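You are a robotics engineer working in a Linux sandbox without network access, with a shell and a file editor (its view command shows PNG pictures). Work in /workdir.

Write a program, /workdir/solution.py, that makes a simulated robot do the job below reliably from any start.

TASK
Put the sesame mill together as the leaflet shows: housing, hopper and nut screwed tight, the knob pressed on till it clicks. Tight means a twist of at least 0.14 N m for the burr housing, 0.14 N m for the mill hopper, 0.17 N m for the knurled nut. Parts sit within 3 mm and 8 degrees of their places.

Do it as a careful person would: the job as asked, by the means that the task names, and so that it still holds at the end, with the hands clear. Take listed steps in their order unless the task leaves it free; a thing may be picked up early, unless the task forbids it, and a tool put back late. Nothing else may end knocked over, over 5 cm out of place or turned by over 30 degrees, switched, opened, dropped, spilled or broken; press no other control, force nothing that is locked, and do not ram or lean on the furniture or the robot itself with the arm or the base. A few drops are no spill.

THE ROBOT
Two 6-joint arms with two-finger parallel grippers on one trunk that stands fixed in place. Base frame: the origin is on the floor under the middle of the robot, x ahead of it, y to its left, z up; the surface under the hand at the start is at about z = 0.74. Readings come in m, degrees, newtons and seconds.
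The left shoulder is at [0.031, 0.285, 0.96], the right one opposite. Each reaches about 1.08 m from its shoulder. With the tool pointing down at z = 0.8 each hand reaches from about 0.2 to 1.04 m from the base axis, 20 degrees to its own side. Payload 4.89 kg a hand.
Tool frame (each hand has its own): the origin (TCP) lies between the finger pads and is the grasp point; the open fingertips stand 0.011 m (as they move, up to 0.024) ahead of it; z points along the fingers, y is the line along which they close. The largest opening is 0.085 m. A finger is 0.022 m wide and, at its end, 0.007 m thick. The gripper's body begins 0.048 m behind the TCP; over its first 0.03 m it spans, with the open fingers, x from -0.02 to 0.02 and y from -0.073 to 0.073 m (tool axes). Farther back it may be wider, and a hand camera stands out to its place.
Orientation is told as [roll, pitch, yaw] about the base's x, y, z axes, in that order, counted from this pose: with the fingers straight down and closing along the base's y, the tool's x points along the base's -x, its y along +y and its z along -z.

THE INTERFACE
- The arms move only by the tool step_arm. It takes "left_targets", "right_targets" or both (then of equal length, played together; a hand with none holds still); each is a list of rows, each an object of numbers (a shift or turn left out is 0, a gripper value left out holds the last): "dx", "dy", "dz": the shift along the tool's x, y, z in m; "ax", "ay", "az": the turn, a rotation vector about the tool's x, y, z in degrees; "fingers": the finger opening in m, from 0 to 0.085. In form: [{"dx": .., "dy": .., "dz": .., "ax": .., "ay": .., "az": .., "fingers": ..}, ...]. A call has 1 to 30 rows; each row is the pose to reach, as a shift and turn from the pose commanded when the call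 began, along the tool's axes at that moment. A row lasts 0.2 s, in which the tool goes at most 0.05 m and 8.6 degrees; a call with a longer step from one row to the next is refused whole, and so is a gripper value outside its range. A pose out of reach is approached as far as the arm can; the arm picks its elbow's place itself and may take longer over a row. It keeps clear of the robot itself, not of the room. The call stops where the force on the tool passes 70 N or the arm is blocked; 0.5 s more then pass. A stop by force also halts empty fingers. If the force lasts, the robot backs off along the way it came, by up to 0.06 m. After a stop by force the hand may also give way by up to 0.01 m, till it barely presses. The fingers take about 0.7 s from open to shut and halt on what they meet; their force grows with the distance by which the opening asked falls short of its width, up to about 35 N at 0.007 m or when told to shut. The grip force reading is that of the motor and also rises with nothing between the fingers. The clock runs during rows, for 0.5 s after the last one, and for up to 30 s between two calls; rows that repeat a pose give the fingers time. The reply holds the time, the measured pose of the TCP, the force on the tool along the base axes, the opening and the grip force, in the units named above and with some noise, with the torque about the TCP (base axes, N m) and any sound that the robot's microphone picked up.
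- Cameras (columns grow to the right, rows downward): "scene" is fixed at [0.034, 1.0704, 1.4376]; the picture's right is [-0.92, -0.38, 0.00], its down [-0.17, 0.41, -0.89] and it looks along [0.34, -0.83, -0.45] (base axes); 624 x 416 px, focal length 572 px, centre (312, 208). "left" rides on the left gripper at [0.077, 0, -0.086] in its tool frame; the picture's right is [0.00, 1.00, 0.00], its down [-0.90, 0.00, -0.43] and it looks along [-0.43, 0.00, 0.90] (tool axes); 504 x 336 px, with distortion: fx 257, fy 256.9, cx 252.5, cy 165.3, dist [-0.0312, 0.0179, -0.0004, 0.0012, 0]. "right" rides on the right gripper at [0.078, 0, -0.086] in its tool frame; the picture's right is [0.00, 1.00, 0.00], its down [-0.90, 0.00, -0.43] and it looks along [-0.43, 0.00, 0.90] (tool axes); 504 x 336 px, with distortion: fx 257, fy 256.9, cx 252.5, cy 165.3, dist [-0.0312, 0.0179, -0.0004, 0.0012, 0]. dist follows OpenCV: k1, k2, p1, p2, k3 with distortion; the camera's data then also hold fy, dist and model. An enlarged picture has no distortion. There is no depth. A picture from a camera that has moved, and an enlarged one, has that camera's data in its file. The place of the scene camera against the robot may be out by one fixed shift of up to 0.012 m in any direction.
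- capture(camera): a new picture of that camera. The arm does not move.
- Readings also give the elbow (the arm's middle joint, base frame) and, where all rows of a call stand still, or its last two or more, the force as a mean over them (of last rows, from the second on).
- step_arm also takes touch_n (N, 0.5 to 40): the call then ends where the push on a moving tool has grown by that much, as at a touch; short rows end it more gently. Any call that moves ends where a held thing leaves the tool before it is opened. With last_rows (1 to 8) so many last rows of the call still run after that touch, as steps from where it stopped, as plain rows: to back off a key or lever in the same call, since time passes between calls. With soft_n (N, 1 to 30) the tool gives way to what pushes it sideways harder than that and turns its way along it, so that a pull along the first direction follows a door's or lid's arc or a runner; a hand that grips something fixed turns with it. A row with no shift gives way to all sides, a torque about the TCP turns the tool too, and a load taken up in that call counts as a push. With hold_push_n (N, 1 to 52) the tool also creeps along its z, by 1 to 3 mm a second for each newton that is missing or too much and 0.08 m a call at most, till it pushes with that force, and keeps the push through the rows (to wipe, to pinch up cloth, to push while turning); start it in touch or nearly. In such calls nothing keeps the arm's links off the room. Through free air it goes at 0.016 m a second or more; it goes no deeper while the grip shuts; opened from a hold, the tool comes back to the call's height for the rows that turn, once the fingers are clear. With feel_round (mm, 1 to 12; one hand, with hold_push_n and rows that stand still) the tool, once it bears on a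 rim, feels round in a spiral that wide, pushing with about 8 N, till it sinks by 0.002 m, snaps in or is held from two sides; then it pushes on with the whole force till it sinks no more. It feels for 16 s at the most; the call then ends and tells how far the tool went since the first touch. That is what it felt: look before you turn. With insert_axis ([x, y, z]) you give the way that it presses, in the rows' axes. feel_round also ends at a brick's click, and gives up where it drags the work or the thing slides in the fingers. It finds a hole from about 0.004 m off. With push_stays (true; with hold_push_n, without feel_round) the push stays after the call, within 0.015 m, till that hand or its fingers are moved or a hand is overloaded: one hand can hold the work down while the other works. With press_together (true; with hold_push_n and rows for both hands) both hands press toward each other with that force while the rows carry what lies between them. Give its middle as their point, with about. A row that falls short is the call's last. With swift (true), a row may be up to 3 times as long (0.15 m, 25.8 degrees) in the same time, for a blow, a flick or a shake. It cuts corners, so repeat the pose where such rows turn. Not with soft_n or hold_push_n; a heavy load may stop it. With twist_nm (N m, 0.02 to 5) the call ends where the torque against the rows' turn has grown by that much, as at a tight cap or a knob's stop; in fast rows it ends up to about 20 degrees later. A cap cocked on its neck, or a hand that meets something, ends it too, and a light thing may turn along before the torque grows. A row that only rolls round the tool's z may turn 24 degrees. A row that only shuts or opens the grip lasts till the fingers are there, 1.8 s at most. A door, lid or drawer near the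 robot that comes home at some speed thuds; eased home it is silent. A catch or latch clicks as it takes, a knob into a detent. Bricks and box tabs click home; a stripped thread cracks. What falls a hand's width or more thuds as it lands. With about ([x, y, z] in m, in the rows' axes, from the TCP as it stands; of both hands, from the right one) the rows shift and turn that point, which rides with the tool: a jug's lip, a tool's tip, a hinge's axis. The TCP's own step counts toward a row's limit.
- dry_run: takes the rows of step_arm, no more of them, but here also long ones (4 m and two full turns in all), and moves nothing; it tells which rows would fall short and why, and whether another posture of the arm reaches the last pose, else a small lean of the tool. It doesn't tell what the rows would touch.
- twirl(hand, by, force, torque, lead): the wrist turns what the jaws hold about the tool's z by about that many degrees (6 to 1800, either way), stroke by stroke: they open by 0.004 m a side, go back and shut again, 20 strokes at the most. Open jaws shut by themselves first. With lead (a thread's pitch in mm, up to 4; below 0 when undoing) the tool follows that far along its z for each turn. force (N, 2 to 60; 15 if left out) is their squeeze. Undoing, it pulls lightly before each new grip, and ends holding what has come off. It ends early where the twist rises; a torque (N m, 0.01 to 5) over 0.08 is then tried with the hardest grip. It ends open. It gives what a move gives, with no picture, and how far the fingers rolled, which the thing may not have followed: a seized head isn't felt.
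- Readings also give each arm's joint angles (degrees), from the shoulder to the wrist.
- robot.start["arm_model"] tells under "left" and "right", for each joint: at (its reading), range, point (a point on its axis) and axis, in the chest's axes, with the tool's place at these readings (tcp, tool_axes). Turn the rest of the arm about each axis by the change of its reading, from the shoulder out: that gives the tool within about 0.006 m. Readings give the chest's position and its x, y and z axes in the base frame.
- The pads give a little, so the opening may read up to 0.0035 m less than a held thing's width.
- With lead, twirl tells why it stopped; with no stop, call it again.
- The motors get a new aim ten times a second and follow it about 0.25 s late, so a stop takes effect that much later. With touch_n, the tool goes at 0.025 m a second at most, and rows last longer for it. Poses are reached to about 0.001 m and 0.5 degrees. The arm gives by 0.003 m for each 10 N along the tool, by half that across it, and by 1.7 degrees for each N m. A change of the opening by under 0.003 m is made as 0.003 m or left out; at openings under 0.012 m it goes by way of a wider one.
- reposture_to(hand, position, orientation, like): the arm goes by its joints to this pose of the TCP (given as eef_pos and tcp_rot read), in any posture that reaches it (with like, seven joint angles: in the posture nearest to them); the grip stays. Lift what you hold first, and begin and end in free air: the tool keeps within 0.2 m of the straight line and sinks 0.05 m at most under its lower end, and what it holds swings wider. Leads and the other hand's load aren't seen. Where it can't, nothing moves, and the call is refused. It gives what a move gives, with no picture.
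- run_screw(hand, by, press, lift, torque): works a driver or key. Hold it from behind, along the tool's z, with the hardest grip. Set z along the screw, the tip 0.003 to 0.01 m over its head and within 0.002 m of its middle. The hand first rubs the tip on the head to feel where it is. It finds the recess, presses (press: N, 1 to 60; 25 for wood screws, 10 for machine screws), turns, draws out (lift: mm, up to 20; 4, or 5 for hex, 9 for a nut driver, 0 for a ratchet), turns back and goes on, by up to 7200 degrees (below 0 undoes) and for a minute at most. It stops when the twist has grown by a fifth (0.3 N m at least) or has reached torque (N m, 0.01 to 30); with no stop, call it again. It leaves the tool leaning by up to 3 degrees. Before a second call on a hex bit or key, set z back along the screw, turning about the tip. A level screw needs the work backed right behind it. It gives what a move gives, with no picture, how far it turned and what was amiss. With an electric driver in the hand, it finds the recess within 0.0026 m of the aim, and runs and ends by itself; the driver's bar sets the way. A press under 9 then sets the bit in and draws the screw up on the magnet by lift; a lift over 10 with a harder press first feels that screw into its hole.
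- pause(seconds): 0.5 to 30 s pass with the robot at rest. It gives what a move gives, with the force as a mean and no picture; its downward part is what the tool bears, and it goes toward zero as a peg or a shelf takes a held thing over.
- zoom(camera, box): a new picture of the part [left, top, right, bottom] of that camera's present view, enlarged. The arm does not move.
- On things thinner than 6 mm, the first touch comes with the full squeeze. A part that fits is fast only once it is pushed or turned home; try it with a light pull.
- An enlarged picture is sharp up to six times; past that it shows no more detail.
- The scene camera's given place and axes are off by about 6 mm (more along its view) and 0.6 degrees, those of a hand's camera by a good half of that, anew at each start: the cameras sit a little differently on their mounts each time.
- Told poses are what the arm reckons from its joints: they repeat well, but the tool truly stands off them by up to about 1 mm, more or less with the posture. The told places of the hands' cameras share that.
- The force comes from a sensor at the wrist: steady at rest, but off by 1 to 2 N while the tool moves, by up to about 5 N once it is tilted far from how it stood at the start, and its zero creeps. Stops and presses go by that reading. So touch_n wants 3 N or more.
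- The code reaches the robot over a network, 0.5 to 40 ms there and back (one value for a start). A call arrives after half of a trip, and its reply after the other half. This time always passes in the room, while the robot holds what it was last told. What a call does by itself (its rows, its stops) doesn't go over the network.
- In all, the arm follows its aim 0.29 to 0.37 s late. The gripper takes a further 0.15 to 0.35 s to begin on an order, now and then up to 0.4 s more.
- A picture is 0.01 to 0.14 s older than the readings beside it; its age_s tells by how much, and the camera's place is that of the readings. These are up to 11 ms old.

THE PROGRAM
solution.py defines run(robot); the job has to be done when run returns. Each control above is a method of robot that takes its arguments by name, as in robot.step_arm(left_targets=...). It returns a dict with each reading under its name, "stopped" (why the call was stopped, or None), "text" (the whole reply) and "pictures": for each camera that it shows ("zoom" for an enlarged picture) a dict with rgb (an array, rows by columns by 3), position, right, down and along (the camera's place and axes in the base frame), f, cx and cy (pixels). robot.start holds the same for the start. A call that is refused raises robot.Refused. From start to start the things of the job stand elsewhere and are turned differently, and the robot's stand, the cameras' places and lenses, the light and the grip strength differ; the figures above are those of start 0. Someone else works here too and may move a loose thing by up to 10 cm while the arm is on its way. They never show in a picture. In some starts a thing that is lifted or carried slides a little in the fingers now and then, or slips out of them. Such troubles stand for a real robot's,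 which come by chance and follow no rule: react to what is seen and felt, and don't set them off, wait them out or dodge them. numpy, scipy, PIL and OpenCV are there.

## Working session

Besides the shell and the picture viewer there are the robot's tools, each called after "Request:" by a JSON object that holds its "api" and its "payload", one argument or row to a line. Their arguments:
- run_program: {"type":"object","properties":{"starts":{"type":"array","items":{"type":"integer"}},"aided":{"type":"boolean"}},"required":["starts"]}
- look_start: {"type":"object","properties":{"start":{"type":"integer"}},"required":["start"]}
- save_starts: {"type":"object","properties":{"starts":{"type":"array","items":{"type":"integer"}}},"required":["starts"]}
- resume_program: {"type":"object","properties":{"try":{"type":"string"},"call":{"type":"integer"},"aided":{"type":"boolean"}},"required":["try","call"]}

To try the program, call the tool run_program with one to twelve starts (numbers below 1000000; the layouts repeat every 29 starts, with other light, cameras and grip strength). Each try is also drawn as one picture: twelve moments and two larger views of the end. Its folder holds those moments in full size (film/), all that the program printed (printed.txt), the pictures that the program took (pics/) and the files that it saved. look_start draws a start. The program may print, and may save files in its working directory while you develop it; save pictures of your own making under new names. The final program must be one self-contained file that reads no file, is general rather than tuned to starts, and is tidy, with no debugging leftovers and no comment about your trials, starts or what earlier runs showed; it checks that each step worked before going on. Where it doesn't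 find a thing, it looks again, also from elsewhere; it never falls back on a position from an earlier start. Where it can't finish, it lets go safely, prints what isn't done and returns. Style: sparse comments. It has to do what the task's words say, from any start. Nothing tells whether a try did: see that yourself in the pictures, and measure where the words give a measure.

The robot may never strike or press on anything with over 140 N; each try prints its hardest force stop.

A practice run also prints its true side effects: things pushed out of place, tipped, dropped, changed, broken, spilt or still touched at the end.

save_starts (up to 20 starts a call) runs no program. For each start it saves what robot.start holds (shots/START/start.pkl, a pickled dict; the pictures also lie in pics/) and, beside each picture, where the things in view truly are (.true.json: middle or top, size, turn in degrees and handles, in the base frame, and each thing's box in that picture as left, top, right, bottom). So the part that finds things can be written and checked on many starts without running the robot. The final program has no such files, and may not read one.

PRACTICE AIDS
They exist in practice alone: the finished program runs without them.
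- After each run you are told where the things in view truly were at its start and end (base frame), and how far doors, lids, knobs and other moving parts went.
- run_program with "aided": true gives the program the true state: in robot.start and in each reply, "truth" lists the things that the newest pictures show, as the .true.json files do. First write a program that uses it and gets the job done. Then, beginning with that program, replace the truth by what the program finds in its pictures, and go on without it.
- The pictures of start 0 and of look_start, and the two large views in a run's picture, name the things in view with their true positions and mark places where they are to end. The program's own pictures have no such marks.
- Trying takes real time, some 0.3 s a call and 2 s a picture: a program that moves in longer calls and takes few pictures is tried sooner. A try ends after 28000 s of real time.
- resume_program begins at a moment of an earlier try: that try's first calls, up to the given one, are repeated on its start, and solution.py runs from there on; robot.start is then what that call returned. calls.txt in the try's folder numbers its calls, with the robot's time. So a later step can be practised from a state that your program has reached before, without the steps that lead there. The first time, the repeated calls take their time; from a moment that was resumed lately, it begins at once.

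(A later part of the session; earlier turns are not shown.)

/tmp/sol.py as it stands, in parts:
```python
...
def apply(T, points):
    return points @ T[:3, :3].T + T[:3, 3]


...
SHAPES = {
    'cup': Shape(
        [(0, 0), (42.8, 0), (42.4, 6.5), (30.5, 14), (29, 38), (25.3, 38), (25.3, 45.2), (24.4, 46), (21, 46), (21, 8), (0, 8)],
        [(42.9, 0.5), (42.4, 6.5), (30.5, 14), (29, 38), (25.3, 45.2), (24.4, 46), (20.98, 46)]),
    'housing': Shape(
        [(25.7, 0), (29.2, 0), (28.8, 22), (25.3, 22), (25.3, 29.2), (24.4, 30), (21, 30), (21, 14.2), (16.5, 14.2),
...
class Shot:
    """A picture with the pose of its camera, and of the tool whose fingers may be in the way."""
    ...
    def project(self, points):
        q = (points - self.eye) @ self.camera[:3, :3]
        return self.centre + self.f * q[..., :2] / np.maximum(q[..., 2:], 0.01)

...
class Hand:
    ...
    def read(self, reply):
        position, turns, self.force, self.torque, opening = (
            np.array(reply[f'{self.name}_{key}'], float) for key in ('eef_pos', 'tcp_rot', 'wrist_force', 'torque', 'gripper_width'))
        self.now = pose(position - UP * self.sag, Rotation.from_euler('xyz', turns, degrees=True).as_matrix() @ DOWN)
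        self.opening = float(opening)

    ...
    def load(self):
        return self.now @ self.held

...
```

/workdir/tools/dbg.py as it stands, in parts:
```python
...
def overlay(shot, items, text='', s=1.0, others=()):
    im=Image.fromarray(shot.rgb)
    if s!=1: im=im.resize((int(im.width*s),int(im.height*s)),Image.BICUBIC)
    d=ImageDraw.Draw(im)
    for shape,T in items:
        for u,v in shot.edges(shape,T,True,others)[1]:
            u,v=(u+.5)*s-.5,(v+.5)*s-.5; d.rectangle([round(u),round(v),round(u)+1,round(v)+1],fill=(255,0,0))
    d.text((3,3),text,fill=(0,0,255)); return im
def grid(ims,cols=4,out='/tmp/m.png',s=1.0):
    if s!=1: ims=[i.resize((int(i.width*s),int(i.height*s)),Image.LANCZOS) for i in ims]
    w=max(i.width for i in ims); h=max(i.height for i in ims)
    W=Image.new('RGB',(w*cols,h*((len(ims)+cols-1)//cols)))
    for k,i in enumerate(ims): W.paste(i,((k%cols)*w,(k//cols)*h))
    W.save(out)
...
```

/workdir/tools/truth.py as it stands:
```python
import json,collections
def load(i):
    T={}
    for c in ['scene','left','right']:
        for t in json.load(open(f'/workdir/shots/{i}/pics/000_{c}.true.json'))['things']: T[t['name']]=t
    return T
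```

```bash
cd /workdir && sed -n 1,330p src/job.py
```

```text
ORDER = ['housing', 'shaft', 'cone', 'ring', 'sleeve', 'hopper', 'lid', 'crank', 'nut', 'knob']
# width, height of the fingertips over the part's foot (mm), directions in which the jaws may close
ROUND = range(0, 360, 15)
GRIPS = {
    'cup': (59, 24, ROUND), 'housing': (58, 11, ROUND), 'shaft': (7, 72, range(0, 360, 60)), 'cone': (18, 15, range(0, 360, 60)), 'ring': (40.8, 18, ROUND),
    'sleeve': (15, 25, ROUND), 'hopper': (58, 30, ROUND), 'lid': (58, 8.5, ROUND), 'crank': (19, 3, (90,)),
    'nut': (24, 3.5, ROUND), 'knob': (24, 12, ROUND)}
# height of each part's foot in the finished mill (mm)
SEATS = {'cup': 0, 'housing': 38.2, 'shaft': 39.2, 'cone': 53, 'ring': 52.4, 'sleeve': 77.8, 'hopper': 60.6, 'lid': 103.7, 'crank': 123.4,
         'nut': 135.2, 'knob': 127}
# pitch, and height over the seat at which the thread begins (mm)
THREADS = {'housing': (3, 4.6), 'hopper': (3, 4.6), 'nut': (1, 6.6)}
# the part that a keyed part has to be turned to, and the angle between the ways it fits
MATES = {'cone': ('shaft', 60), 'crank': ('shaft', 60), 'ring': ('housing', 180)}
# the block, peg and rests on which parts are kept: middle in the part's frame, half sizes
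STANDS = {'shaft': ((0, 0, 0.005), (0.018, 0.006)), 'cone': ((0, 0, 0.007), (0.004, 0.007)), 'crank': ((0.034, 0, -0.005), (0.04, 0.019, 0.005))}
# for standing a part up: the hand's angle to the part's axis, and its roll
SLANTS = (58, 180), (54, 180), (50, 180), (25, 0), (30, 0), (35, 0)


def level_frame(T):
    """The pose of a lying part, turned about its axis till its x points down."""
    return pose(T[:3, 3], posture(tilt_of(T), np.degrees(np.arctan2(T[1, 2], T[0, 2]))))


def width_of(name):
    return GRIPS[name][0] * MM


def span_of(name, T):
    """The most that may come between the jaws; a lying part is gripped wherever it can be."""
    return 2 * np.hypot(*points_of(name, np.eye(4))[:, :2].T).max() if lies(T) and name != 'crank' else width_of(name)


class Handling(Search):
    """Picking parts up and setting them down."""

    def __init__(self, robot):
        super().__init__(robot)
        self.origins = {}
        self.blocked = []

    def merit(self, hand, G, opening, name):
        """How freely the open hand comes in to a part; below 0 where it does not."""
        poses, balls = [G, backed(G, 0.02), backed(G, 0.05)], hull(opening)
        floor, side = (self.room(hand, poses, balls, solids) / MM for solids in (self.floors(), self.things(name)))
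        tried = sum(np.linalg.norm(G[:3, 3] - B[:3, 3]) < 0.01 and abs(G[:3, 1] @ B[:3, 1]) > 0.8 for B in self.blocked)
        slack = min(hand.links.slack(T) for T in poses)
        ease = min(floor, side) if min(floor, side) < 0.5 else 2 * min(floor, 3) + min(side, 8) + min(slack, 20) / 5
        return ease - 12 * tried - 3 * np.clip(8 - slack, 0, 6)

    def grasps(self, name, slant=0):
        _, height, directions = GRIPS[name]
        fingertips = self.parts[name] @ pose((0, 0, height * MM + 0.011 * abs(np.sin(np.radians(slant)))))
        return [backed(fingertips @ pose(axes=facing(direction - 90, slant)), tip(width_of(name))) for direction in directions]

    def choose(self, hand, name, grasps, fade=0.0):
        """The best of the grasps, each of which counts less than the one before by fade: its merit, its pose and the opening to come in with."""
        span = span_of(name, self.parts[name])
        return best_of((self.merit(hand, G, span + spare, name) * (0.9 + spare * 6) - angle(G[:3, 0], DOWN[:, 0]) / 180 - fade * k, G, span + spare)
                       for k, G in enumerate(grasps) for spare in (0.018, 0.01))

    def depth(self, name, held, opening):
        """How far the hand backs off till its fingertips are clear of the part."""
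        return tip(opening) - points_of(name, held)[:, 2].min() + 0.009

    def take(self, hand, name, G, opening):
        self.blocked.append(G)
        self.upset.add(name)
        above = backed(G, self.depth(name, inv(G) @ self.parts[name], opening))
        self.travel(hand, above, opening)
        hand.settle(above)
        hand.follow([G], touch_n=4, rest=1)
        if np.linalg.norm(hand.now[:3, 3] - G[:3, 3]) < 0.002:
            hand.settle(G)
            hand.grip(0)
        print('[%d] gripped' % COUNT[0], name, hand.opening, 'merit %.1f' % (self.merit(hand, G, opening, name) + 12), ptxt(hand.now @ pose(axes=DOWN)))  # DEV
        if not width_of(name) - 0.003 < hand.opening < span_of(name, self.parts[name]) + 0.003:
            hand.grip(max(opening, hand.opening + 0.008))
            hand.follow([above], pace=0.5)
            raise Failure(f'the {name} was not gripped')
        self.blocked.pop()
        hand.part, hand.held, hand.width = name, inv(hand.now) @ self.parts.pop(name), hand.opening
        hand.follow([shifted(hand.aim, UP * 0.025)], pace=0.5, rest=1)

    def let_go(self, hand):
        hand.ease()
        name, hand.part = hand.part, None
        self.parts[name] = hand.load
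        hand.grip(hand.width + 0.012)
        hand.aim = hand.now
        hand.follow([backed(hand.aim, self.depth(name, hand.held, hand.opening))], pace=0.5)

    def inspect(self, hand):
        """Whether the part shows in the fingers; measures how it sits there, as it may have slid down or swung round the grip."""
        shape, before = SHAPES[hand.part], hand.held
        shot = hand.shoot(middle_of(hand.part, hand.load), shape.reach + 0.008)
        axes, down = shot.tool[:3, :3], -shot.tool[2, :3] * [1, 0, 1]
        grip = apply(inv(before), UP * (tip(hand.opening) - 0.006))
        lopsided = hand.part == 'crank' or angle(before[:3, 2], -UP) > 10
        slips = (shot.tool @ shifted(before @ pose(grip, spin(before[1, :3], swing)) @ pose(-grip), down * drop * MM)
                 for drop in (-3, 0, 2, 4, 7, 10) for swing in ((-8, 0, 8) if lopsided else (0,)))
        tried = sorted(slips, key=lambda T: -match(shape, T, [shot], True, blur=4))
        poses = [fit(shape, T, [shot], [0.4, 0.5, 1, 0.5, 4 if lopsided else 0.5, 3], True, frame=axes, pivot=grip) for T in tried[:6]]
        poses.append(fit(shape, shot.tool @ before, [shot], [0.06, 0.3, 0.06, 0.1, 0.1, 2], True, frame=axes))

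        def merit(T):
            moved = (apply(inv(shot.tool) @ T, grip * lopsided) - apply(before, grip * lopsided)) / MM
            drop, swing = max(moved @ down, 0), angle(T[:3, 2] @ axes, before[:3, 2])
            return match(shape, T, [shot], True) - 0.01 * (drop + swing) - 0.04 * np.linalg.norm(moved - drop * down)

        T = max(poses, key=merit)
        quality = match(shape, T, [shot], True)
        note('held', hand.part, [shot], T, '%s match %.2f %s -> %s kept %.2f' % ('kept' if np.linalg.norm((inv(shot.tool) @ T - before)[[0, 2], 3]) < 0.0015 else 'SLID', quality, ptxt(pose(axes=DOWN) @ hand.held), ptxt(pose(axes=DOWN) @ inv(shot.tool) @ T), match(shape, poses[-1], [shot], True)))  # DEV
        if quality > 0.25:
            hand.held = inv(shot.tool) @ T
        return quality > 0.25

    def set_down(self, hand, rest):
        """Lowers the held part to a resting pose and lets go."""
        self.travel(hand, shifted(rest @ inv(hand.held), UP * 0.02))
        self.inspect(hand)
        goal = rest @ inv(hand.held)
        hand.follow([shifted(goal, UP * 0.015)], rest=1)
        hand.follow([shifted(goal, -UP * 0.003)], touch_n=3)
        self.let_go(hand)

    def regrip(self, hand, foot, middle, yaw):
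        """Takes a new grip at that yaw on the part whose foot is there, going by way of the middle yaw."""
        name = hand.part
        hand.ease()
        hand.grip(width_of(name) + 0.01)
        hand.aim = hand.now
        place = foot + UP * (GRIPS[name][1] * MM + tip(width_of(name)))
        hand.follow([pose(place, facing(a)) for a in np.linspace(middle + wrap(hand.yaw - middle), yaw, 3)], rest=1)
        hand.grip(0)
        hand.held = inv(hand.now) @ pose(foot)
        if abs(hand.opening - width_of(name)) > 0.004:
            raise Failure(f'the grip on the {name} was lost')

    def free_spots(self, hand, name):
        """Level places near a part, well inside the table, with room to take it from above; the nearest first."""
        radius, middle = SHAPES[name].radius, middle_of(name, self.parts[name])
        spots = []
        for far in (0, 0.03, 0.06, 0.09, 0.13):
            for spot in (middle + spin(UP, heading) @ [far, 0, 0] for heading in range(0, 360 if far else 1, 30)):
                levels = self.levels(spot, radius + 0.01)
                spot = np.r_[spot[:2], levels[0]]
                gap = min(solid.distance(spot[None] + UP * 0.01)[0] for solid in self.things(name)) - radius
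                inside = self.on_table(spot, 0.05 + radius)
                if len(levels) == 1 and hand.links.slack(pose(spot + UP * 0.03, DOWN)) > 6 and (inside or not far):
                    spots.append((far + 4 * max(0.03 - gap, 0) + 0.07 * (not inside), spot))
        return [spot for _, spot in sorted(spots, key=lambda entry: entry[0])]

    def side_grasps(self, name, frame, slant, flip):
        """Grasps across a part that come in along the frame's x, at that angle to its axis, and reach past the axis; the deepest first."""
        height, (sine, cosine) = SHAPES[name].height, posture(slant, 0)[[0, 2], 2]
        along = 0.011 * sine + max(height / 2 - 0.009, 0.011 if name == 'cone' else 0.0025)
        axes = facing(0, slant) @ spin(UP, flip)
        return [frame @ backed(pose((past * MM - 0.011 * abs(cosine), 0, along if slant < 110 else height - along), axes), tip(span_of(name, frame)))
                for past in (12, 9.5, 8, 6.5, 5, 4, 3, 2.3)]

    def plan(self, hand, name, frame, kinds, rests):
        """The best pair of a grasp and a resting pose for the frame: its merit, the grasp, the opening and the part's pose."""
        plans, T = [(-np.inf, None, None, None)], self.parts[name]
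        for ease, G, opening in (self.choose(hand, name, grasps, 0.5 * lies(T)) for grasps in kinds):
            for k, rest in enumerate(rests if ease > -6 else []):
                P = rest @ inv(frame) @ G
                merit = min(ease, self.merit(hand, P, span_of(name, T) + 0.012, name))
                plans.append((merit - angle(G[:3, 0], P[:3, 0]) / 200 - 1.5 * k / len(rests), G, opening, rest @ inv(frame) @ T))
        return best_of(plans)

    def lying_places(self, hand, name, spots):
        """Poses on its side from which a part can be stood up."""
        poses = [T for spot in spots for T in self.guesses(name, spot, [t for t in TILTS[name] + FALLEN.get(name, ()) if 60 < t < 120], True)]
        return [T for T in poses if self.merit(hand, self.side_grasps(name, T, *SLANTS[0])[-1], span_of(name, T) + 0.018, name) > 12]

    def stand_up(self, hand, name):
        """Sets a part that lies, or stands awkwardly, on its foot in a free place; failing that, lays it where this can be done."""
        T, spots = self.parts[name], self.free_spots(hand, name)[:4]
        upright = [pose(spot, spin(UP, yaw)) for spot in spots for yaw in range(0, 360, 30)]
        if not lies(T):
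            plan = self.plan(hand, name, T, [self.grasps(name, slant) for slant in (0, 15, -15, 30, -30)], upright)
        elif tilt_of(T) > 140:
            lying = self.lying_places(hand, name, spots[:2])
            frames = [T @ pose(axes=spin(UP, turn)) for turn in range(0, 360, 45)]
            plan = best_of(self.plan(hand, name, F, [self.side_grasps(name, F, *slant) for slant in ((130, 0), (140, 0), (130, 180))], lying)
                           for F in frames)
        else:
            # the sleeve may stand on either end
            frames = [level_frame(T), level_frame(T @ pose(UP * SHAPES[name].height, DOWN))][:1 + (name == 'sleeve')]
            plan = best_of(self.plan(hand, name, F, [self.side_grasps(name, F, *slant) for slant in SLANTS], upright) for F in frames)
            if plan[0] < 0:
                kinds = [self.side_grasps(name, frames[0], tilt_of(T) + lean, flip) for lean in (0, 10, -20) for flip in (0, 180)]
                plan = best_of([plan, self.plan(hand, name, frames[0], kinds, self.lying_places(hand, name, spots))])
        merit, G, opening, rest = plan
        if merit < -6:
            raise Failure(f'the {name} cannot be reached')
        print('stand up', merit, ptxt(G @ pose(axes=DOWN)), ptxt(rest), ptxt(rest @ inv(T) @ G @ pose(axes=DOWN)))  # DEV
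        self.origins[name] = rest
        self.take(hand, name, G, opening)
        self.set_down(hand, rest)

    def turn_crank_over(self, hand):
        """Swings the crank over by its hub till the arm hangs down, then draws it back so that the table lifts the arm level."""
        T, steep = self.parts['crank'], pose(UP * 0.018, posture(70, 0))
        places = [pose(spot, spin(UP, yaw)) for spot in self.free_spots(hand, 'crank')[:12] for yaw in range(0, 360, 30)]
        places = [F for F in places if len(self.levels(apply(F, np.array([0.04, 0, 0])), 0.045)) == 1
                  and min(solid.distance(points_of('crank', F)).min() for solid in self.things('crank')) > 0.02]
        kinds = [self.side_grasps('crank', T, slant, flip) for slant in (122, 128) for flip in (0, 180)]
        merit, G, opening, rest = self.plan(hand, 'crank', T, kinds, [F @ steep for F in places])
        if merit < -6:
            raise Failure('the crank cannot be reached')
        level, end = rest @ inv(steep), rest @ inv(T) @ G
        print('turn over', merit, ptxt(G @ pose(axes=DOWN)), ptxt(level), ptxt(end @ pose(axes=DOWN)))  # DEV
        way = [shifted(end, level[:3, :3] @ [ahead, 0, up] * MM) for ahead, up in ((62, 66), (58, 52), (36, 42), (16, 27), (0, 0))]
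        self.take(hand, 'crank', G, opening)
        self.travel(hand, way[0])
        hand.follow(way[1:], pace=0.15, rest=1)
        hand.held = inv(hand.now) @ level
        self.let_go(hand)


class Job(Handling):
    """Putting the mill together on its cup."""

    def __init__(self, robot):
        super().__init__(robot)
        self.mill = ['cup']

    @property
    def axis(self):
        return self.parts['cup'][:3, 3]

    def seat(self, name, yaw=0.0):
        return pose(self.axis + UP * SEATS[name] * MM, spin(UP, yaw))

    def top(self):
        return self.table + max(SEATS[name] * MM + SHAPES[name].height for name in self.mill)

    def others(self, name):
        return [(SHAPES[other], self.parts[other]) for other in self.mill if other != name]

    def fetch(self, name):
        """Picks a part up so that it can be brought in upright; returns the hand."""
        for _ in range(5):
            self.find([name])
            if name not in self.parts:
                raise Failure(f'the {name} was not found')
            side = -self.parts['crank'][1, 0] if name == 'nut' and not lies(self.parts[name]) else self.parts[name][1, 3]
            hand = self.left if side > 0 else self.right
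            self.park(self.other(hand))
            loose = name == 'cup' or not self.over_place(name, self.parts[name])
            if loose:
                self.locate(hand, name)
                if name in STANDS and name not in self.origins:
                    self.fixtures.append(Solid(self.parts[name] @ pose(STANDS[name][0]), *STANDS[name][1]))
                self.origins[name] = self.parts[name]
            T, kinds = self.parts[name], [self.grasps(name)]
            # the shaft cannot be stood on the table, so it is brought in with the hand aslant
            if name == 'shaft' and lies(T):
                frames = [level_frame(T) @ pose(UP * along) for along in (0, 0.012, 0.025)]
                kinds = [self.side_grasps(name, frame, *slant) for frame in frames for slant in SLANTS]
            merit, G, opening = best_of(self.choose(hand, name, grasps, 0.5 * lies(T)) for grasps in kinds)
            if name == 'shaft' or not lies(T) and (merit > 0 or not loose):
                self.take(hand, name, G, opening)
                return hand
            if name == 'crank' and lies(T):
                self.turn_crank_over(hand)
            else:
                self.stand_up(hand, name)
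        raise Failure(f'the {name} does not stay upright')

    def shift_mill(self, by):
        for name in self.mill:
            self.parts[name] = shifted(self.parts[name], by * [1, 1, 0])

    def widest(self):
        return next(name for name in ('lid', 'hopper', 'housing', 'cup') if name in self.mill)

    def measure_mill(self, hand):
        """Whether the mill shows near its known place, which is then corrected."""
        name = self.widest()
        shape, T = SHAPES[name], self.parts[name]
        shot = hand.shoot(apply(T, UP * shape.height), 0.04)
        self.shift_mill(slide(shape, T, [shot], 0.01, others=self.others(name))[1][:3, 3] - T[:3, 3])
        start, others = self.parts[name], self.others(name)
        found = fit(shape, start, [shot], [2, 2, 0.05, 0.05, 0.05, 0.1], others=others)
        if shape.period and 'ring' not in self.mill:
            found = fit(shape, find_key(shape, found, [shot], others), [shot], [1, 1, 0.05, 0.05, 0.05, 3], True, others, (0.7, 0.4, 0.3))
        note('mill', name, [shot], found, 'match %.2f' % match(shape, found, [shot], others=others))  # DEV
        self.shift_mill(found[:3, 3] - start[:3, 3])
        self.parts[name] = self.seat(name, yaw_of(found))
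        return match(shape, found, [shot], others=others) > 0.35

    def find_mill(self, hand):
        name = self.widest()
        shape, T = SHAPES[name], self.parts[name]
        self.travel(hand, self.view_from_above(hand, np.r_[self.axis[:2], self.top()], 0.3, 22))
        shot = hand.shoot(T[:3, 3], 0.17)
        value, found = slide(shape, T, [shot], 0.13, 0.002, others=self.others(name))
        note('find', name, [shot], found, 'match %.2f' % value)  # DEV
        self.shift_mill(found[:3, 3] - T[:3, 3])

    def measure_shaft(self, hand):
        shape = SHAPES['tip']
        T = self.seat('shaft', yaw_of(self.parts['shaft']))
        foot = T[:3, 3]
        shot = hand.shoot(apply(T, UP * shape.height), 0.012)
        T = slide(shape, T, [shot], 0.007, 0.25 * MM)[1]
        T = fit(shape, T, [shot], [1, 1, 0.1, 0.05, 0.05, 0.1], spreads=(0.5, 0.3, 0.2))
        T = fit(shape, find_key(shape, T, [shot]), [shot], [1, 1, 0.1, 0.05, 0.05, 5], True, spreads=(0.3, 0.2, 0.15))
        note('shaft', 'tip', [shot], T, 'match %.2f' % match(shape, T, [shot], True))  # DEV
        lean = np.cross(UP, unit(apply(T, UP * shape.height) - foot))
        self.parts['shaft'] = pose(foot, spin(lean, 180 / np.pi) @ spin(UP, yaw_of(T)))

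    def measure_crank(self, hand):
        """The crank's direction, and how far it droops on the shaft."""
        shape, others = SHAPES['crank'], self.others('crank')
        shot = hand.shoot(apply(self.parts['crank'], np.array([PIN / 2, 0, 0])), 0.05)
        droops = (self.seat('crank') @ pose(axes=posture(droop, heading)) for heading in range(0, 360, 3) for droop in (0, 6))
        tried = sorted(droops, key=lambda T: -match(shape, T, [shot], True, others, 4, 260))
        poses = [fit(shape, T, [shot], [1.5, 1.5, 0.1, 0.3, 1, 3], True, others, frame=T[:3, :3]) for T in tried[:4]]
        quality, self.parts['crank'] = best_of((match(shape, T, [shot], True, others, least=260), T) for T in poses)
        note('crank', 'crank', [shot], self.parts['crank'], 'match %.2f' % quality)  # DEV

    def place_of(self, name):
        """Where the part's foot comes to rest."""
```

```bash
cd /workdir && sed -n 330,620p src/job.py
```

```text
        """Where the part's foot comes to rest."""
        if name == 'knob':
            return apply(self.parts['crank'], np.array([PIN, 0, 0.0035]))
        return self.seat(name)[:3, 3]

    def over_place(self, name, T):
        return np.linalg.norm(T[:2, 3] - self.place_of(name)[:2]) < 0.012

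    def goal(self, hand, yaw):
        """The tool's pose at about that yaw with the held part in its place."""
        return pose(self.place_of(hand.part), spin(UP, yaw + yaw_of(pose(axes=DOWN) @ hand.held))) @ inv(hand.held)

    def tool_yaw(self, hand):
        """A yaw for the tool at which the held part fits its mate; the crank is to point to the hand that will hold it."""
        name, grip = hand.part, yaw_of(pose(axes=DOWN) @ hand.held)
        if name == 'nut':
            return yaw_of(self.parts['crank'])
        if name == 'shaft':
            return max(range(-180, 180, 30), key=lambda yaw: self.merit(hand, self.goal(hand, yaw), 0.02, name) - abs(yaw) / 60)
        wanted = wrap(self.crank_heading() - grip) if name == 'crank' else 110 if name in THREADS else 0
        if name in MATES:
            mate, period = MATES[name]
            return wanted + wrap(yaw_of(self.parts[mate]) - grip - wanted, period)
        return wanted

    def crank_heading(self):
        side = -1 if 'nut' in self.parts and self.parts['nut'][1, 3] > 0.15 else 1
        return side * np.interp(self.axis[0], [0.66, 0.8], [95, 135])

    def sight(self, hand):
        """Brings the camera over the part's place, with the part beside it, and measures both."""
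        name = hand.part
        for attempt in range(3):
            height = self.top() + points_of(name, hand.held)[:, 2].max() + 0.018
            over = pose(np.r_[self.place_of(name)[:2], height], facing(self.tool_yaw(hand)))
            views = (over @ pose(axes=spin(UP, -turn)) @ pose((-0.058, 0, 0)) for turn in (0, 60, -60, 90, -90, 120, -120, 180))
            view = next((view for view in views if self.clear(hand, view)), None)
            if view is None:
                raise Failure(f'the {hand.name} arm does not reach the mill')
            self.travel(hand, view)
            if self.measure_mill(hand):
                break
            self.find_mill(hand)
        else:
            raise Failure('the mill was not found')
        if name in ('cone', 'sleeve', 'lid', 'crank', 'nut'):
            self.measure_shaft(hand)
        if 'crank' in self.mill:
            self.measure_crank(hand)
        if not self.inspect(hand):
            raise Failure(f'the {name} sits askew in the fingers')

    def bring(self, hand):
        """Lowers the held part on to its place, or as near as the shaft's tip lets the hand come."""
        name = hand.part
        start = THREADS[name][1] * MM if name in THREADS else 0
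        for attempt in range(2):
            self.sight(hand)
            place = self.place_of(name)
            lean = self.parts['shaft'][:3, 2] * [0.1, 0.1, 0] * (name in ('cone', 'sleeve', 'lid', 'crank', 'nut')) if 'shaft' in self.mill else 0
            goal = self.goal(hand, self.tool_yaw(hand))
            entry = 0.016 if name == 'knob' else self.top() - place[2]
            palm = self.top() + 0.0015 - (goal[2, 3] + 0.048)
            above = shifted(goal, lean + UP * (entry + 0.005))
            self.travel(hand, above)
            hand.settle(above)
            path = [shifted(goal, lean + UP * (entry - 0.012))] * int(entry > 0.02)
            touched = hand.follow(path + [shifted(goal, lean * (name == 'nut') + UP * max(palm, start - 0.008))], touch_n=5, rest=1)
            left = hand.now[2, 3] - goal[2, 3]
            print('[%d] lowered' % COUNT[0], name, 'left %.1f' % (left / MM), 'palm %.1f' % (palm / MM), bool(touched), hand.force)  # DEV
            if left < max(palm, start) + 0.0022 and (touched or palm > -0.003):
                return
            hand.follow([above], pace=0.5)
        raise Failure(f'the {name} does not go into its place')

    def look_at_seat(self, hand, name):
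        """How well a part shows in or just over its place, and its pose there."""
        shape, others = SHAPES[name], self.others(name)
        seat = pose(self.place_of(name), spin(UP, yaw_of(self.parts[name])))
        shot = hand.shoot(middle_of(name, seat), 0.08 if name == 'crank' else shape.reach + 0.012)
        poses = [fit(shape, shifted(seat, UP * up * MM), [shot], [0.2, 0.2, 3, 0.3, 0.3, 3], True, others, (1, 0.6, 0.3)) for up in (0, 2, 4, 6, 8)]
        quality, T = best_of((match(shape, T, [shot], True, others), T) for T in poses)
        note('check', name, [shot], T, 'match %.2f up %.1f' % (quality, (T[2, 3] - seat[2, 3]) / MM))  # DEV
        return quality, T

    def sunk(self, name, T):
        return T[2, 3] - self.place_of(name)[2] < 0.0025

    def fell_in(self, hand, name):
        """Whether a part that slipped out has fallen into its place and needs nothing more."""
        if not self.over_place(name, hand.load):
            return False
        self.parts[name] = pose(self.place_of(name), spin(UP, yaw_of(hand.load)))
        self.travel(hand, self.view_from_above(hand, apply(self.parts[name], UP * SHAPES[name].height), 0.19, 8))
        quality, self.parts[name] = self.look_at_seat(hand, name)
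        if quality < 0.35:
            del self.parts[name]
        return quality >= 0.35 and self.sunk(name, self.parts[name]) and name not in (*THREADS, 'knob')

    def done(self, name):
        self.parts[name] = pose(self.place_of(name), spin(UP, yaw_of(self.parts[name])))
        self.mill.append(name)

    def set_in(self, name):
        hand = self.fetch(name)
        self.bring(hand)
        if name == 'crank':
            hand.follow([turned(shifted(hand.aim, UP * 0.0005), self.axis, wrap(self.crank_heading() - yaw_of(hand.load)))], pace=0.5)
        self.let_go(hand)
        if name in ('cone', 'ring'):
            quality, self.parts[name] = self.look_at_seat(hand, name)
            if quality > 0.25 and not self.sunk(name, self.parts[name]):
                raise Failure(f'the {name} has not sunk to its seat')
        self.done(name)

    def screw_on(self, name):
        """Screws housing or hopper home; the push keeps the cup from turning along."""
        hand = self.fetch(name)
        self.bring(hand)
        snapshot(self, name + '_on')  # DEV
        self.mill.append(name)
        seat = self.parts[name] = self.seat(name)
        centre, total, tight = hand.load[:2, 3], 0, False
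        while total < 900 and not tight:
            if wrap(hand.yaw + 110, 400) < 15 or hand.load[2, 3] < seat[2, 3] - 0.005:
                self.regrip(hand, np.r_[centre, max(hand.load[2, 3], seat[2, 3])], 0, 110)
            push = 10 if total < 400 else 15 if total < 600 else 19
            hand.push(push)
            stopped, gain = hand.roll(hand.yaw + 110, pace=0.7 if total < 400 else 0.38, hold_push_n=push, twist_nm=np.clip(0.18 - hand.torque[2], 0.08, 0.3))
            total += max(gain, 10)
            if stopped:
                hand.push(push)
                total += hand.roll(9, pace=0.13, hold_push_n=push, rest=1)[1]
            # fingers that have slid far down would hold the part below as well
            tight = hand.torque[2] > 0.19 and total > 490 and -0.008 < hand.load[2, 3] - seat[2, 3] < 0.003
            print('[%d] stroke' % COUNT[0], round(total), stopped, 'foot %.1f' % ((hand.load[2, 3] - self.seat(name)[2, 3]) / MM), hand.force, hand.torque, hand.opening)  # DEV
        self.let_go(hand)
        self.parts[name] = seat
        if not tight:
            raise Failure(f'the {name} is not screwed tight')

    def screw_nut(self):
        """Screws the nut home while the other hand's fingers stand either side of the crank's arm."""
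        hand = self.fetch('nut')
        helper = self.other(hand)
        self.bring(hand)
        snapshot(self, 'nut_on')  # DEV
        self.mill.append('nut')
        self.parts['nut'] = self.seat('nut')
        middle = yaw_of(self.parts['crank'])
        fork = backed(self.seat('crank', middle) @ pose((0.057, 0, 0), facing(180, 52)), 0.014)
        self.travel(helper, backed(fork, 0.05), 0.04)
        try:
            helper.follow([fork], touch_n=4)
            helper.grip(0.016)
            seat, (pitch, start), total, stopped = self.place_of('nut'), THREADS['nut'], 0, False
            first = next(a for a in range(75, 0, -5) if hand.links.slack(pose(hand.now[:3, 3], facing(middle + a))) > 6 or a == 5)
            while total < 2800 and not (stopped and total > 2400):
                if wrap(hand.yaw - middle + 75, 400) < 15:
                    self.regrip(hand, seat + UP * max(start - pitch * total / 360, 0) * MM, middle, middle + first)
                stopped, gain = hand.roll(wrap(hand.yaw - middle) + 75, twist_nm=np.clip(0.2 - hand.torque[2], 0.1, 0.3))
                total += max(gain, 15)
                print('[%d] stroke' % COUNT[0], round(total), stopped, 'foot %.1f' % ((hand.load[2, 3] - self.seat('nut')[2, 3]) / MM), hand.force, hand.torque, hand.opening)  # DEV
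            twists = []
            # the pads slip on the knurl at about twice the twist asked for; short strokes keep the nut between them
            while len(twists) < 36 and sum(twist > 0.195 for twist in twists) < 4:
                for yaw in (first, -15, first - 30):
                    self.regrip(hand, seat, middle, middle + yaw)
                    for _ in range(3):
                        hand.roll(12, pace=0.15, rest=1)
                        twists.append(hand.torque[2])
            print('[%d] twists' % COUNT[0], np.array(twists))  # DEV
            self.let_go(hand)
        finally:
            helper.grip(0.04)
            helper.follow([backed(fork, 0.05)], pace=0.5)
        self.parts['nut'] = self.seat('nut')
        self.park(helper)
        if max(twists) < 0.195:
            raise Failure('the nut is not screwed tight')

    def press_knob(self):
        """Sets the knob on the crank's pin and presses on its top with both fingertips till it clicks."""
        hand = self.fetch('knob')
        hand.snapped = False
        self.bring(hand)
        snapshot(self, 'knob_on')  # DEV
        self.let_go(hand)
        hand.grip(0.013)
        above = pose(np.r_[self.parts['knob'][:2, 3], hand.aim[2, 3]], facing(yaw_of(self.parts['crank']) - 90 * np.sign(self.parts['crank'][1, 0])))
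        hand.follow([above], rest=1)
        hand.settle(above)
        touched = hand.follow([shifted(above, -UP * 0.016)], touch_n=4)
        for force in (14, 24, 34, 44):
            if touched and not hand.snapped:
                hand.push(force, 5)
                print('[%d] press' % COUNT[0], force, hand.force, ptxt(hand.now @ pose(axes=DOWN)), hand.snapped)  # DEV
        hand.ease()
        hand.follow([above], 0.04, pace=0.5)
        if not touched:
            del self.parts['knob']
            raise Failure('the knob has fallen off its pin')
        self.mill.append('knob')
        if not hand.snapped:
            raise Failure('the knob did not click')

    def free_hands(self):
        """Puts back what is held; a part that is on the mill is only let go."""
        for hand in self.hands:
            try:
                if hand.part in self.mill:
                    self.let_go(hand)
                elif hand.part:
                    self.set_down(hand, self.origins[hand.part])
            except Dropped as trouble:
                print(f'On the way back {trouble}.')

    def draw_near(self):
        """Brings a cup that stands at the edge of the arms' reach a little nearer."""
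        if min(hand.links.slack(pose(self.axis + UP * 0.19, DOWN)) for hand in self.hands) < 15:
            self.set_down(self.fetch('cup'), shifted(self.origins['cup'], -0.04 * unit(self.origins['cup'][:3, 3] * [1, 1, 0])))
            self.parts['cup'] = pose((*self.axis[:2], self.table))

    def prepare(self):
        for attempt in range(3):
            self.find(['cup'])
            if 'cup' not in self.parts:
                break
            try:
                for hand in self.hands:
                    if not hand.misfit.any():
                        self.calibrate(hand)
                self.find(ORDER)
                return self.draw_near()
            except Failure as trouble:
                print(f'Again: {trouble}.')
                del self.parts['cup']
        raise Failure('the cup was not found')

    def start_afresh(self):
        """Searches for all loose parts anew, as one may have been moved or taken for another."""
        loose = [name for name in ORDER if name not in self.mill]
        self.parts = {name: self.parts[name] for name in self.mill}
        self.blocked.clear()
        self.find(loose)

    def fit_part(self, name):
        step = {'housing': self.screw_on, 'hopper': self.screw_on, 'nut': lambda _: self.screw_nut(), 'knob': lambda _: self.press_knob()}.get(name, self.set_in)
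        for attempt in range(8):
            try:
                return step(name)
            except Failure as trouble:
                self.upset.add(name)
                self.free_hands()
                if name in self.mill or attempt == 7:
                    raise
                if isinstance(trouble, Dropped) and self.fell_in(trouble.hand, name):
                    return self.done(name)
                print(f'Again: {trouble}.')
                if attempt in (2, 5):
                    self.start_afresh()


def run(robot):
    job = Job(robot)
    left = list(ORDER)
    left = resume(job, left)  # DEV
    try:
        job.prepare = (lambda: None) if job.boards else job.prepare  # DEV
        job.prepare()
        del job.prepare  # DEV
        while left:
            snapshot(job, 'pre_' + left[0])  # DEV
            job.fit_part(left[0])
            left.pop(0)
        print('The mill is put together.')
    except (Failure, robot.Refused) as trouble:
        print(f'Not finished: {trouble}. Not done: {", ".join(left)}.')
    for hand in job.hands * 2:
        try:
            job.park(hand)
        except (Failure, robot.Refused) as trouble:
            print(f'Not parked: {trouble}.')
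```

```bash
cd /workdir && cat src/scene.py src/dev.py tools/relocate.py
```

```text
# half sizes of the table; half sizes and height of a board
TABLE = 0.35, 0.585
BOARD = 0.14, 0.13, 0.009


class Solid:
    """A box, or with two half sizes a cylinder, round the origin of T."""

    def __init__(self, T, *half):
        self.back, self.half = inv(T), np.array(half)

    def distance(self, points):
        q = apply(self.back, points)
        if len(self.half) == 2:
            q = np.c_[np.hypot(q[:, 0], q[:, 1]), q[:, 2]]
        q = abs(q) - self.half


def solids_of(name, T):
    shape = SHAPES[name]
    if name == 'cup':
        return [Solid(T @ pose((0, 0, 0.006)), 0.043, 0.006), Solid(T @ pose(shape.middle), 0.03, 0.023)]
    if name == 'shaft':
        return [Solid(T @ pose(shape.middle), 0.004, shape.height / 2), Solid(T @ pose((0, 0, 0.012)), 0.007, 0.002)]
    found = [Solid(T @ pose(shape.middle), shape.radius, shape.height / 2)]
    if name == 'ring':
        found.append(Solid(T @ pose(shape.middle), 0.0243, 0.003, 0.003))
    if name == 'crank':
        found += [Solid(T @ pose((0.04, 0, 0.002)), 0.034, 0.006, 0.002), Solid(T @ pose((PIN, 0, 0.01)), 0.003, 0.008)]
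    return found


def hull(opening):
    """Balls (x, y, z, r) that fill out the gripper and its camera, in the tool's frame."""
    balls = []
    for low, high in [*finger_boxes(opening), [(-0.02, -0.04, -0.08), (0.02, 0.04, -0.048)]]:
        ticks = [np.linspace(a, b, int((b - a) / 0.009) + 2) for a, b in zip(low, high)]
        balls.append(np.stack(np.meshgrid(*ticks, [0]), -1).reshape(-1, 4))
    body = [(0, 0, z, 0.04) for z in np.arange(-0.11, -0.24, -0.025)]
    return np.vstack(balls + body + [(0.08, 0, -0.096, 0.024), (0.055, 0, -0.115, 0.018)])


def points_of(name, T):
    """Points all over a part at pose T."""
    shape = SHAPES[name]
    return apply(T, np.vstack([shape.rims[::4, :3], shape.keys[::4, :3], shape.skin, np.outer(np.linspace(0, 2, 12), shape.middle)]))


class Scene:
    """Where things are, and how to move among them."""

    def __init__(self, robot):
        self.hands = self.left, self.right = Hand(robot, 'left'), Hand(robot, 'right')
        self.table = 0.74
        self.parts = {}
        self.boards = []
        # till the table has been charted, anything as tall as the shaft may stand anywhere
        self.fixtures = [self.blanket(0.11)]

    def blanket(self, height):
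        return Solid(pose((0, 0, self.table + height - 1)), 3, 3, 1)

    def floors(self):
        return [self.blanket(0)] + [Solid(pose((x, y, self.table), spin(UP, yaw)), *BOARD) for x, y, yaw in self.boards]

    def things(self, without=None):
        return self.fixtures + [solid for name, T in self.parts.items() if name != without for solid in solids_of(name, T)]

    def levels(self, point, margin=0.0):
        """The heights of table and boards within margin of a point."""
        gap = min((np.max(abs(apply(board.back, point)[:2]) - BOARD[:2]) for board in self.floors()[1:]), default=1)
        return [self.table] * bool(gap >= -margin) + [self.table + BOARD[2]] * bool(gap < margin)

    def body(self, hand, opening=None):
        balls = hull(hand.opening if opening is None else opening)
        if hand.part:
            balls = np.vstack([balls, np.insert(points_of(hand.part, hand.held), 3, 0.002, 1)])
        return balls

    def room(self, hand, poses, balls, solids):
        """The least gap between the arm and the solids over these poses; below 0 where one is out of reach."""
        if min(hand.links.slack(T) for T in poses) < 2:
            return -1.0
        points, radii = [], []
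        for T in poses:
            elbow, *wrist = hand.links.solve(T)[1]
            points += [apply(T, balls[:, :3]), wrist, np.linspace(elbow, wrist[0], 6)]
            radii += [balls[:, 3], [0.06] * 3, [0.05] * 6]
        points, radii = np.vstack(points), np.concatenate(radii)
        return min((solid.distance(points) - radii).min() for solid in solids)

    def clear(self, hand, T):
        return self.room(hand, [T], self.body(hand), self.things() + [self.blanket(0.03)]) > 0.015

    def route(self, hand, A, B, opening=None):
        """The lowest clear way from A to B: up, across and down."""
        balls, solids = self.body(hand, opening), self.things() + [self.blanket(0.022 if hand.part else 0.047)]
        for height in np.arange(min(A[2, 3], B[2, 3]), self.table + 0.5, 0.015):
            a, b = hand.links.raised(A, height), hand.links.raised(B, height)
            if self.room(hand, [a, b], balls, solids) > 0.014:
                way = [hand.links.raised(T, height) for T in hand.links.arc(a, b)]
                if self.room(hand, way, balls, solids) > 0.014:
                    return [a] * 3 * (a is not A) + way + [b, B] * (b is not B)
        raise Failure(f'the {hand.name} arm finds no clear way')

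    def travel(self, hand, B, opening=None):
        if opening is None and np.allclose(hand.aim, B, atol=0.001):
            return
        stopped = hand.follow(self.route(hand, hand.aim, B, opening), opening, rest=2)
        if stopped or np.linalg.norm(hand.now[:3, 3] - B[:3, 3]) > 0.015:
            raise Failure(f'the {hand.name} arm did not arrive ({stopped or "out of reach"})')

    def park(self, hand):
        self.travel(hand, pose((0.42, hand.side * 0.55, self.table + 0.33), DOWN))

    def other(self, hand):
        return self.right if hand is self.left else self.left


# ---- dev wrapper
import re, pickle, base64, zlib, traceback, io
from PIL import Image, ImageDraw
np.set_printoptions(suppress=True, linewidth=200)
LOG = []
COUNT = [0]
NAMES = dict(cup='mill cup', shaft='mill shaft', cone='cone burr', ring='ring burr', sleeve='spacer sleeve', lid='hopper lid', crank='mill crank',
             housing='burr housing', hopper='mill hopper', nut='knurled nut', knob='crank knob')


def ptxt(T):
    return '(%.1f %.1f %.1f t%.1f>%.0f y%.1f)' % (*(T[:3, 3] * 1000), angle(T[:3, 2], UP), np.degrees(np.arctan2(T[1, 2], T[0, 2])), yaw_of(T))


def note(tag, name, shots, T, text='', quiet=False):
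    if not quiet:
        print('[%d]' % COUNT[0], tag, name, '' if T is None else ptxt(T), text)
    LOG.append((COUNT[0], tag, name, [{k: v for k, v in s.__dict__.items() if k != 'cache'} for s in shots], T, text))


class Proxy:
    def __init__(self, robot):
        self.__dict__['r'] = robot

    def __getattr__(self, k):
        v = getattr(self.r, k)
        if k in ('start', 'Refused'):
            return v

        def f(**a):
            COUNT[0] += 1
            o = v(**a)
            CLOCK[0] = o.get('t', CLOCK[0])
            if o['stopped'] and 'as much as was asked' not in o['stopped'] and 'amount asked' not in o['stopped']:
                print('[%d] STOP' % COUNT[0], o['left_gripper_width'], o['right_gripper_width'], o['stopped'][:200])
            for line in o['text'].split('\n'):
                if 'heard' in line.lower():
                    print('[%d] SOUND' % COUNT[0], line[:200])
            return o
        return f


CLOCK = [0]


def snapshot(job, tag):
    state = dict(count=COUNT[0], job={k: v for k, v in job.__dict__.items() if k not in ('hands', 'fixtures', 'left', 'right')},
                 fixtures=[(s.back, s.half) for s in job.fixtures],
                 hands=[{k: v for k, v in h.__dict__.items() if k not in ('robot', 'links')} for h in job.hands])
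    pickle.dump(state, open('state_%s.pkl' % tag, 'wb'))
    print('[%d] snapshot %s t=%.0f' % (COUNT[0], tag, CLOCK[0]))


def restore(job):
    state = pickle.loads(zlib.decompress(base64.b64decode(STATE)))
    COUNT[0] = state['count']
    job.__dict__.update(state['job'])
    for h, d in zip(job.hands, state['hands']):
        h.__dict__.update(d)
    job.fixtures = [Solid(inv(b), *half) for b, half in state['fixtures']]


def resume(job, left):
    if STATE:
        restore(job)
    return [name for name in left if name not in job.mill]


def true_survey(job):
    have = {t['name']: t for t in job.left.robot.start['truth']}
    job.fixtures = []
    best = min(TRUTH, key=lambda L: sum(np.abs(np.array(L[n]['centre']) - have[n]['centre']).sum() for n in have if n in L))
    for k, n in NAMES.items():
        if n not in best:
            continue
        t = best[n]
        R = spin(UP, t['yaw']) if t['tilt'] < 45 else posture(t['tilt'], t['yaw'])
        job.parts[k] = pose(t['centre'], R) @ pose(-SHAPES[k].middle - ([0.032, 0, 0.003] if k == 'crank' else np.zeros(3)))
    for n in ('burr board', 'crank board'):
        job.boards.append((*best[n]['centre'][:2], best[n]['yaw'] + 90))
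    job.front = np.array([min(b[0] for b in job.boards) - 0.18, np.mean([b[1] for b in job.boards])])
    t = best['mill leaflet']
    job.fixtures.append(Solid(pose(t['centre'], spin(UP, t['yaw'] + 90) @ spin([0, 1, 0], 36)) @ pose((0.1, 0, 0)), 0.1, 0.21, 0.165))
    job.fixtures.append(Solid(pose((t['centre'][0] + 1.19, 0, 1)), 1, 3, 3))


_print = print
TRACE = []


def print(*a):
    line = ' '.join(map(str, a))
    TRACE.append(line)
    if re.match(r'Again|Not |The mill|end t|Traceback|.*(SLID|SOUND heard: thud|STOP)', line):
        _print(line[:150] if not line.startswith('Traceback') else line)


def run(robot):
    if STATE:
        robot.start.update(pickle.loads(zlib.decompress(base64.b64decode(MODEL))))
    try:
        main(Proxy(robot))
    except Exception:
        print(traceback.format_exc())
    finally:
        print('end t=%.0f calls=%d' % (CLOCK[0], COUNT[0]))
        pickle.dump(LOG, open('log.pkl', 'wb'))
        open('trace.txt', 'w').write('\n'.join(TRACE) + '\n')
"""replays locate on logged pictures"""
import sys, pickle, glob, re, time, os
args=sys.argv[1:]; sys.argv=['x']
os.environ.setdefault('SOL','/tmp/sol.py')
exec(open('/workdir/tools/mock.py').read().split("class Mock")[0])
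exec(open('/workdir/tools/dbg.py').read())
def mk(d):
    s=Shot.__new__(Shot); s.__dict__.update(d); s.cache={}; return s
pat,upset=args[0],int(args[1]); ims=[]
G['note']=lambda tag,name,shots,T,text='',quiet=False:(res.append((T,text)))
for run in args[2:]:
  for d in sorted(glob.glob('/workdir/runs/'+run+'*')):
    st=sorted(glob.glob(d+'/state_pre_housing.pkl'))
    if not st: continue
    st=pickle.load(open(st[0],'rb'))['job']
    for n,tag,name,shots,T,text in pickle.load(open(d+'/log.pkl','rb')):
        if tag!='locate' or not re.search(pat,name): continue
        job=Search.__new__(Search); job.__dict__.update(st); job.parts={k:v for k,v in st['parts'].items() if k in ORDER[ORDER.index(name):]} if name in ORDER else {}
        job.parts[name]=shifted(T,np.array([0.002,-0.002,0])); job.upset={name} if upset else set()
        job.travel=lambda *a:None; job.view_from_above=lambda *a:None
        S=[mk(s) for s in shots]; it=iter(S)
        class H: shoot=staticmethod(lambda *a:next(it))
        res=[]; t=time.time()
        try: job.locate(H,name); ok='ok'
        except Failure: ok='FAIL'
        print(d[14:],n,name,'was',ptxt(T),text[6:15],'now',ptxt(res[0][0]),res[0][1][6:15],ok,'%.1fs'%(time.time()-t),flush=True)
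        ims+=[overlay(s,[(SHAPES[name],res[0][0])],'%s %d'%(d[14:],n)) for s in S]
grid(ims[:24],4,s=0.7)
```

```bash
cd /workdir && python tools/build.py --out /tmp/sol.py && python tools/relocate.py crank 1 037_start37 039_start70 && cat tools/dbg.py
```

```text
037_start37 344 crank was 869.5 -196.4 759.7 tilt 0.0 yaw -94.4 0.73 0.72 now 869.5 -196.4 759.7 tilt 0.0 yaw -94.4 0.72 0.71 ok 1.7s
037_start37 381 crank was 869.8 -190.7 760.0 tilt 0.0 yaw -94.9 0.72 0.72 now 870.8 -189.0 760.2 tilt 9.3 yaw -91.6 0.56 0.63 ok 1.7s
037_start37 419 crank was 860.7 -149.1 751.8 tilt 10.6 yaw -81.3 0.76 0.69 now 860.9 -146.9 763.1 tilt 172.8 yaw -82.2 0.82 0.49 ok 2.1s
039_start70 475 crank was 492.9 -318.4 759.4 tilt 0.0 yaw -90.4 0.76 0.74 now 492.9 -318.4 759.4 tilt 0.0 yaw -90.4 0.76 0.72 ok 2.0s
039_start70 507 crank was 521.8 -264.6 750.6 tilt 0.0 yaw -98.2 0.52 0.51 now 522.0 -264.5 762.3 tilt 172.6 yaw -105.7 0.78 0.70 ok 2.3s
from PIL import Image, ImageDraw
def overlay(shot, items, text='', s=1.0, others=()):
    im=Image.fromarray(shot.rgb)
    if s!=1: im=im.resize((int(im.width*s),int(im.height*s)),Image.BICUBIC)
    d=ImageDraw.Draw(im)
    for shape,T in items:
        for u,v in shot.edges(shape,T,True,others)[1]:
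            u,v=(u+.5)*s-.5,(v+.5)*s-.5; d.rectangle([round(u),round(v),round(u)+1,round(v)+1],fill=(255,0,0))
    d.text((3,3),text,fill=(0,0,255)); return im
def grid(ims,cols=4,out='/tmp/m.png',s=1.0):
    if s!=1: ims=[i.resize((int(i.width*s),int(i.height*s)),Image.LANCZOS) for i in ims]
    w=max(i.width for i in ims); h=max(i.height for i in ims)
    W=Image.new('RGB',(w*cols,h*((len(ims)+cols-1)//cols)))
    for k,i in enumerate(ims): W.paste(i,((k%cols)*w,(k//cols)*h))
    W.save(out)
def ptxt(T,shape=None):
    c=T[:3,3] if shape is None else apply(T,shape.middle)
    return '%.1f %.1f %.1f tilt %.1f yaw %.1f'%(*(c*1000),angle(T[:3,2],UP),np.degrees(np.arctan2(T[1,0],T[0,0])))
```

View /tmp/m.png

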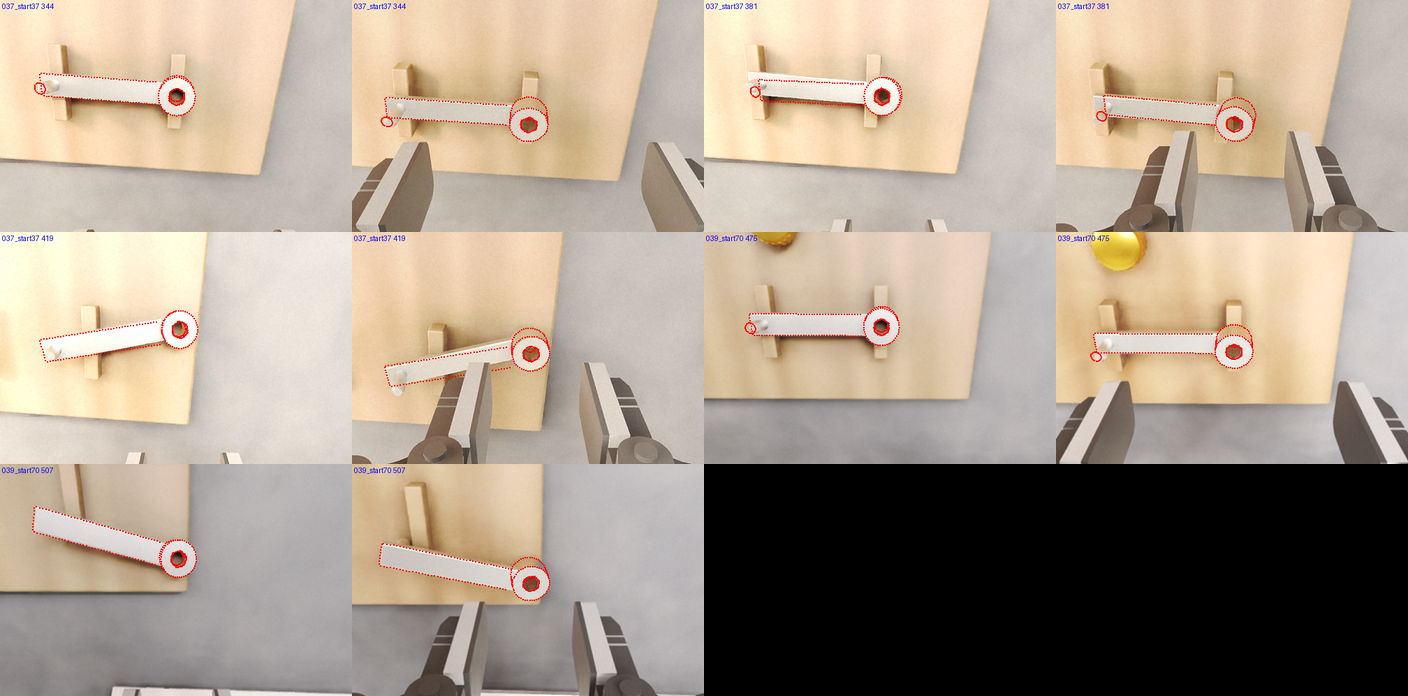

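```bash
cd /workdir && cat > /tmp/pin.py <<'EOF'
import sys, pickle, glob, re, time, os
sys.argv=['x']
os.environ.setdefault('SOL','/tmp/sol.py')
exec(open('/workdir/tools/mock.py').read().split("class Mock")[0])
exec(open('/workdir/tools/dbg.py').read())
def mk(d):
    s=Shot.__new__(Shot); s.__dict__.update(d); s.cache={}; return s
ims=[]
for d in ['runs/037_start37','runs/039_start70','runs/039_start74']:
    for n,tag,name,shots,T,text in pickle.load(open(d+'/log.pkl','rb')):
        if (tag=='locate' and name=='crank' and n not in (381,507)) or tag=='crank':
            for s in map(mk,shots):
                im=overlay(s,[(SHAPES['crank'],T)],'',4)
                u,v=s.project(apply(T,np.array([0.068,0,0.01])))*4
                ims.append(im.crop((u-130,v-130,u+130,v+130)))
grid(ims[:15],5)
EOF
python /tmp/pin.py
```

```text
(no output)
```

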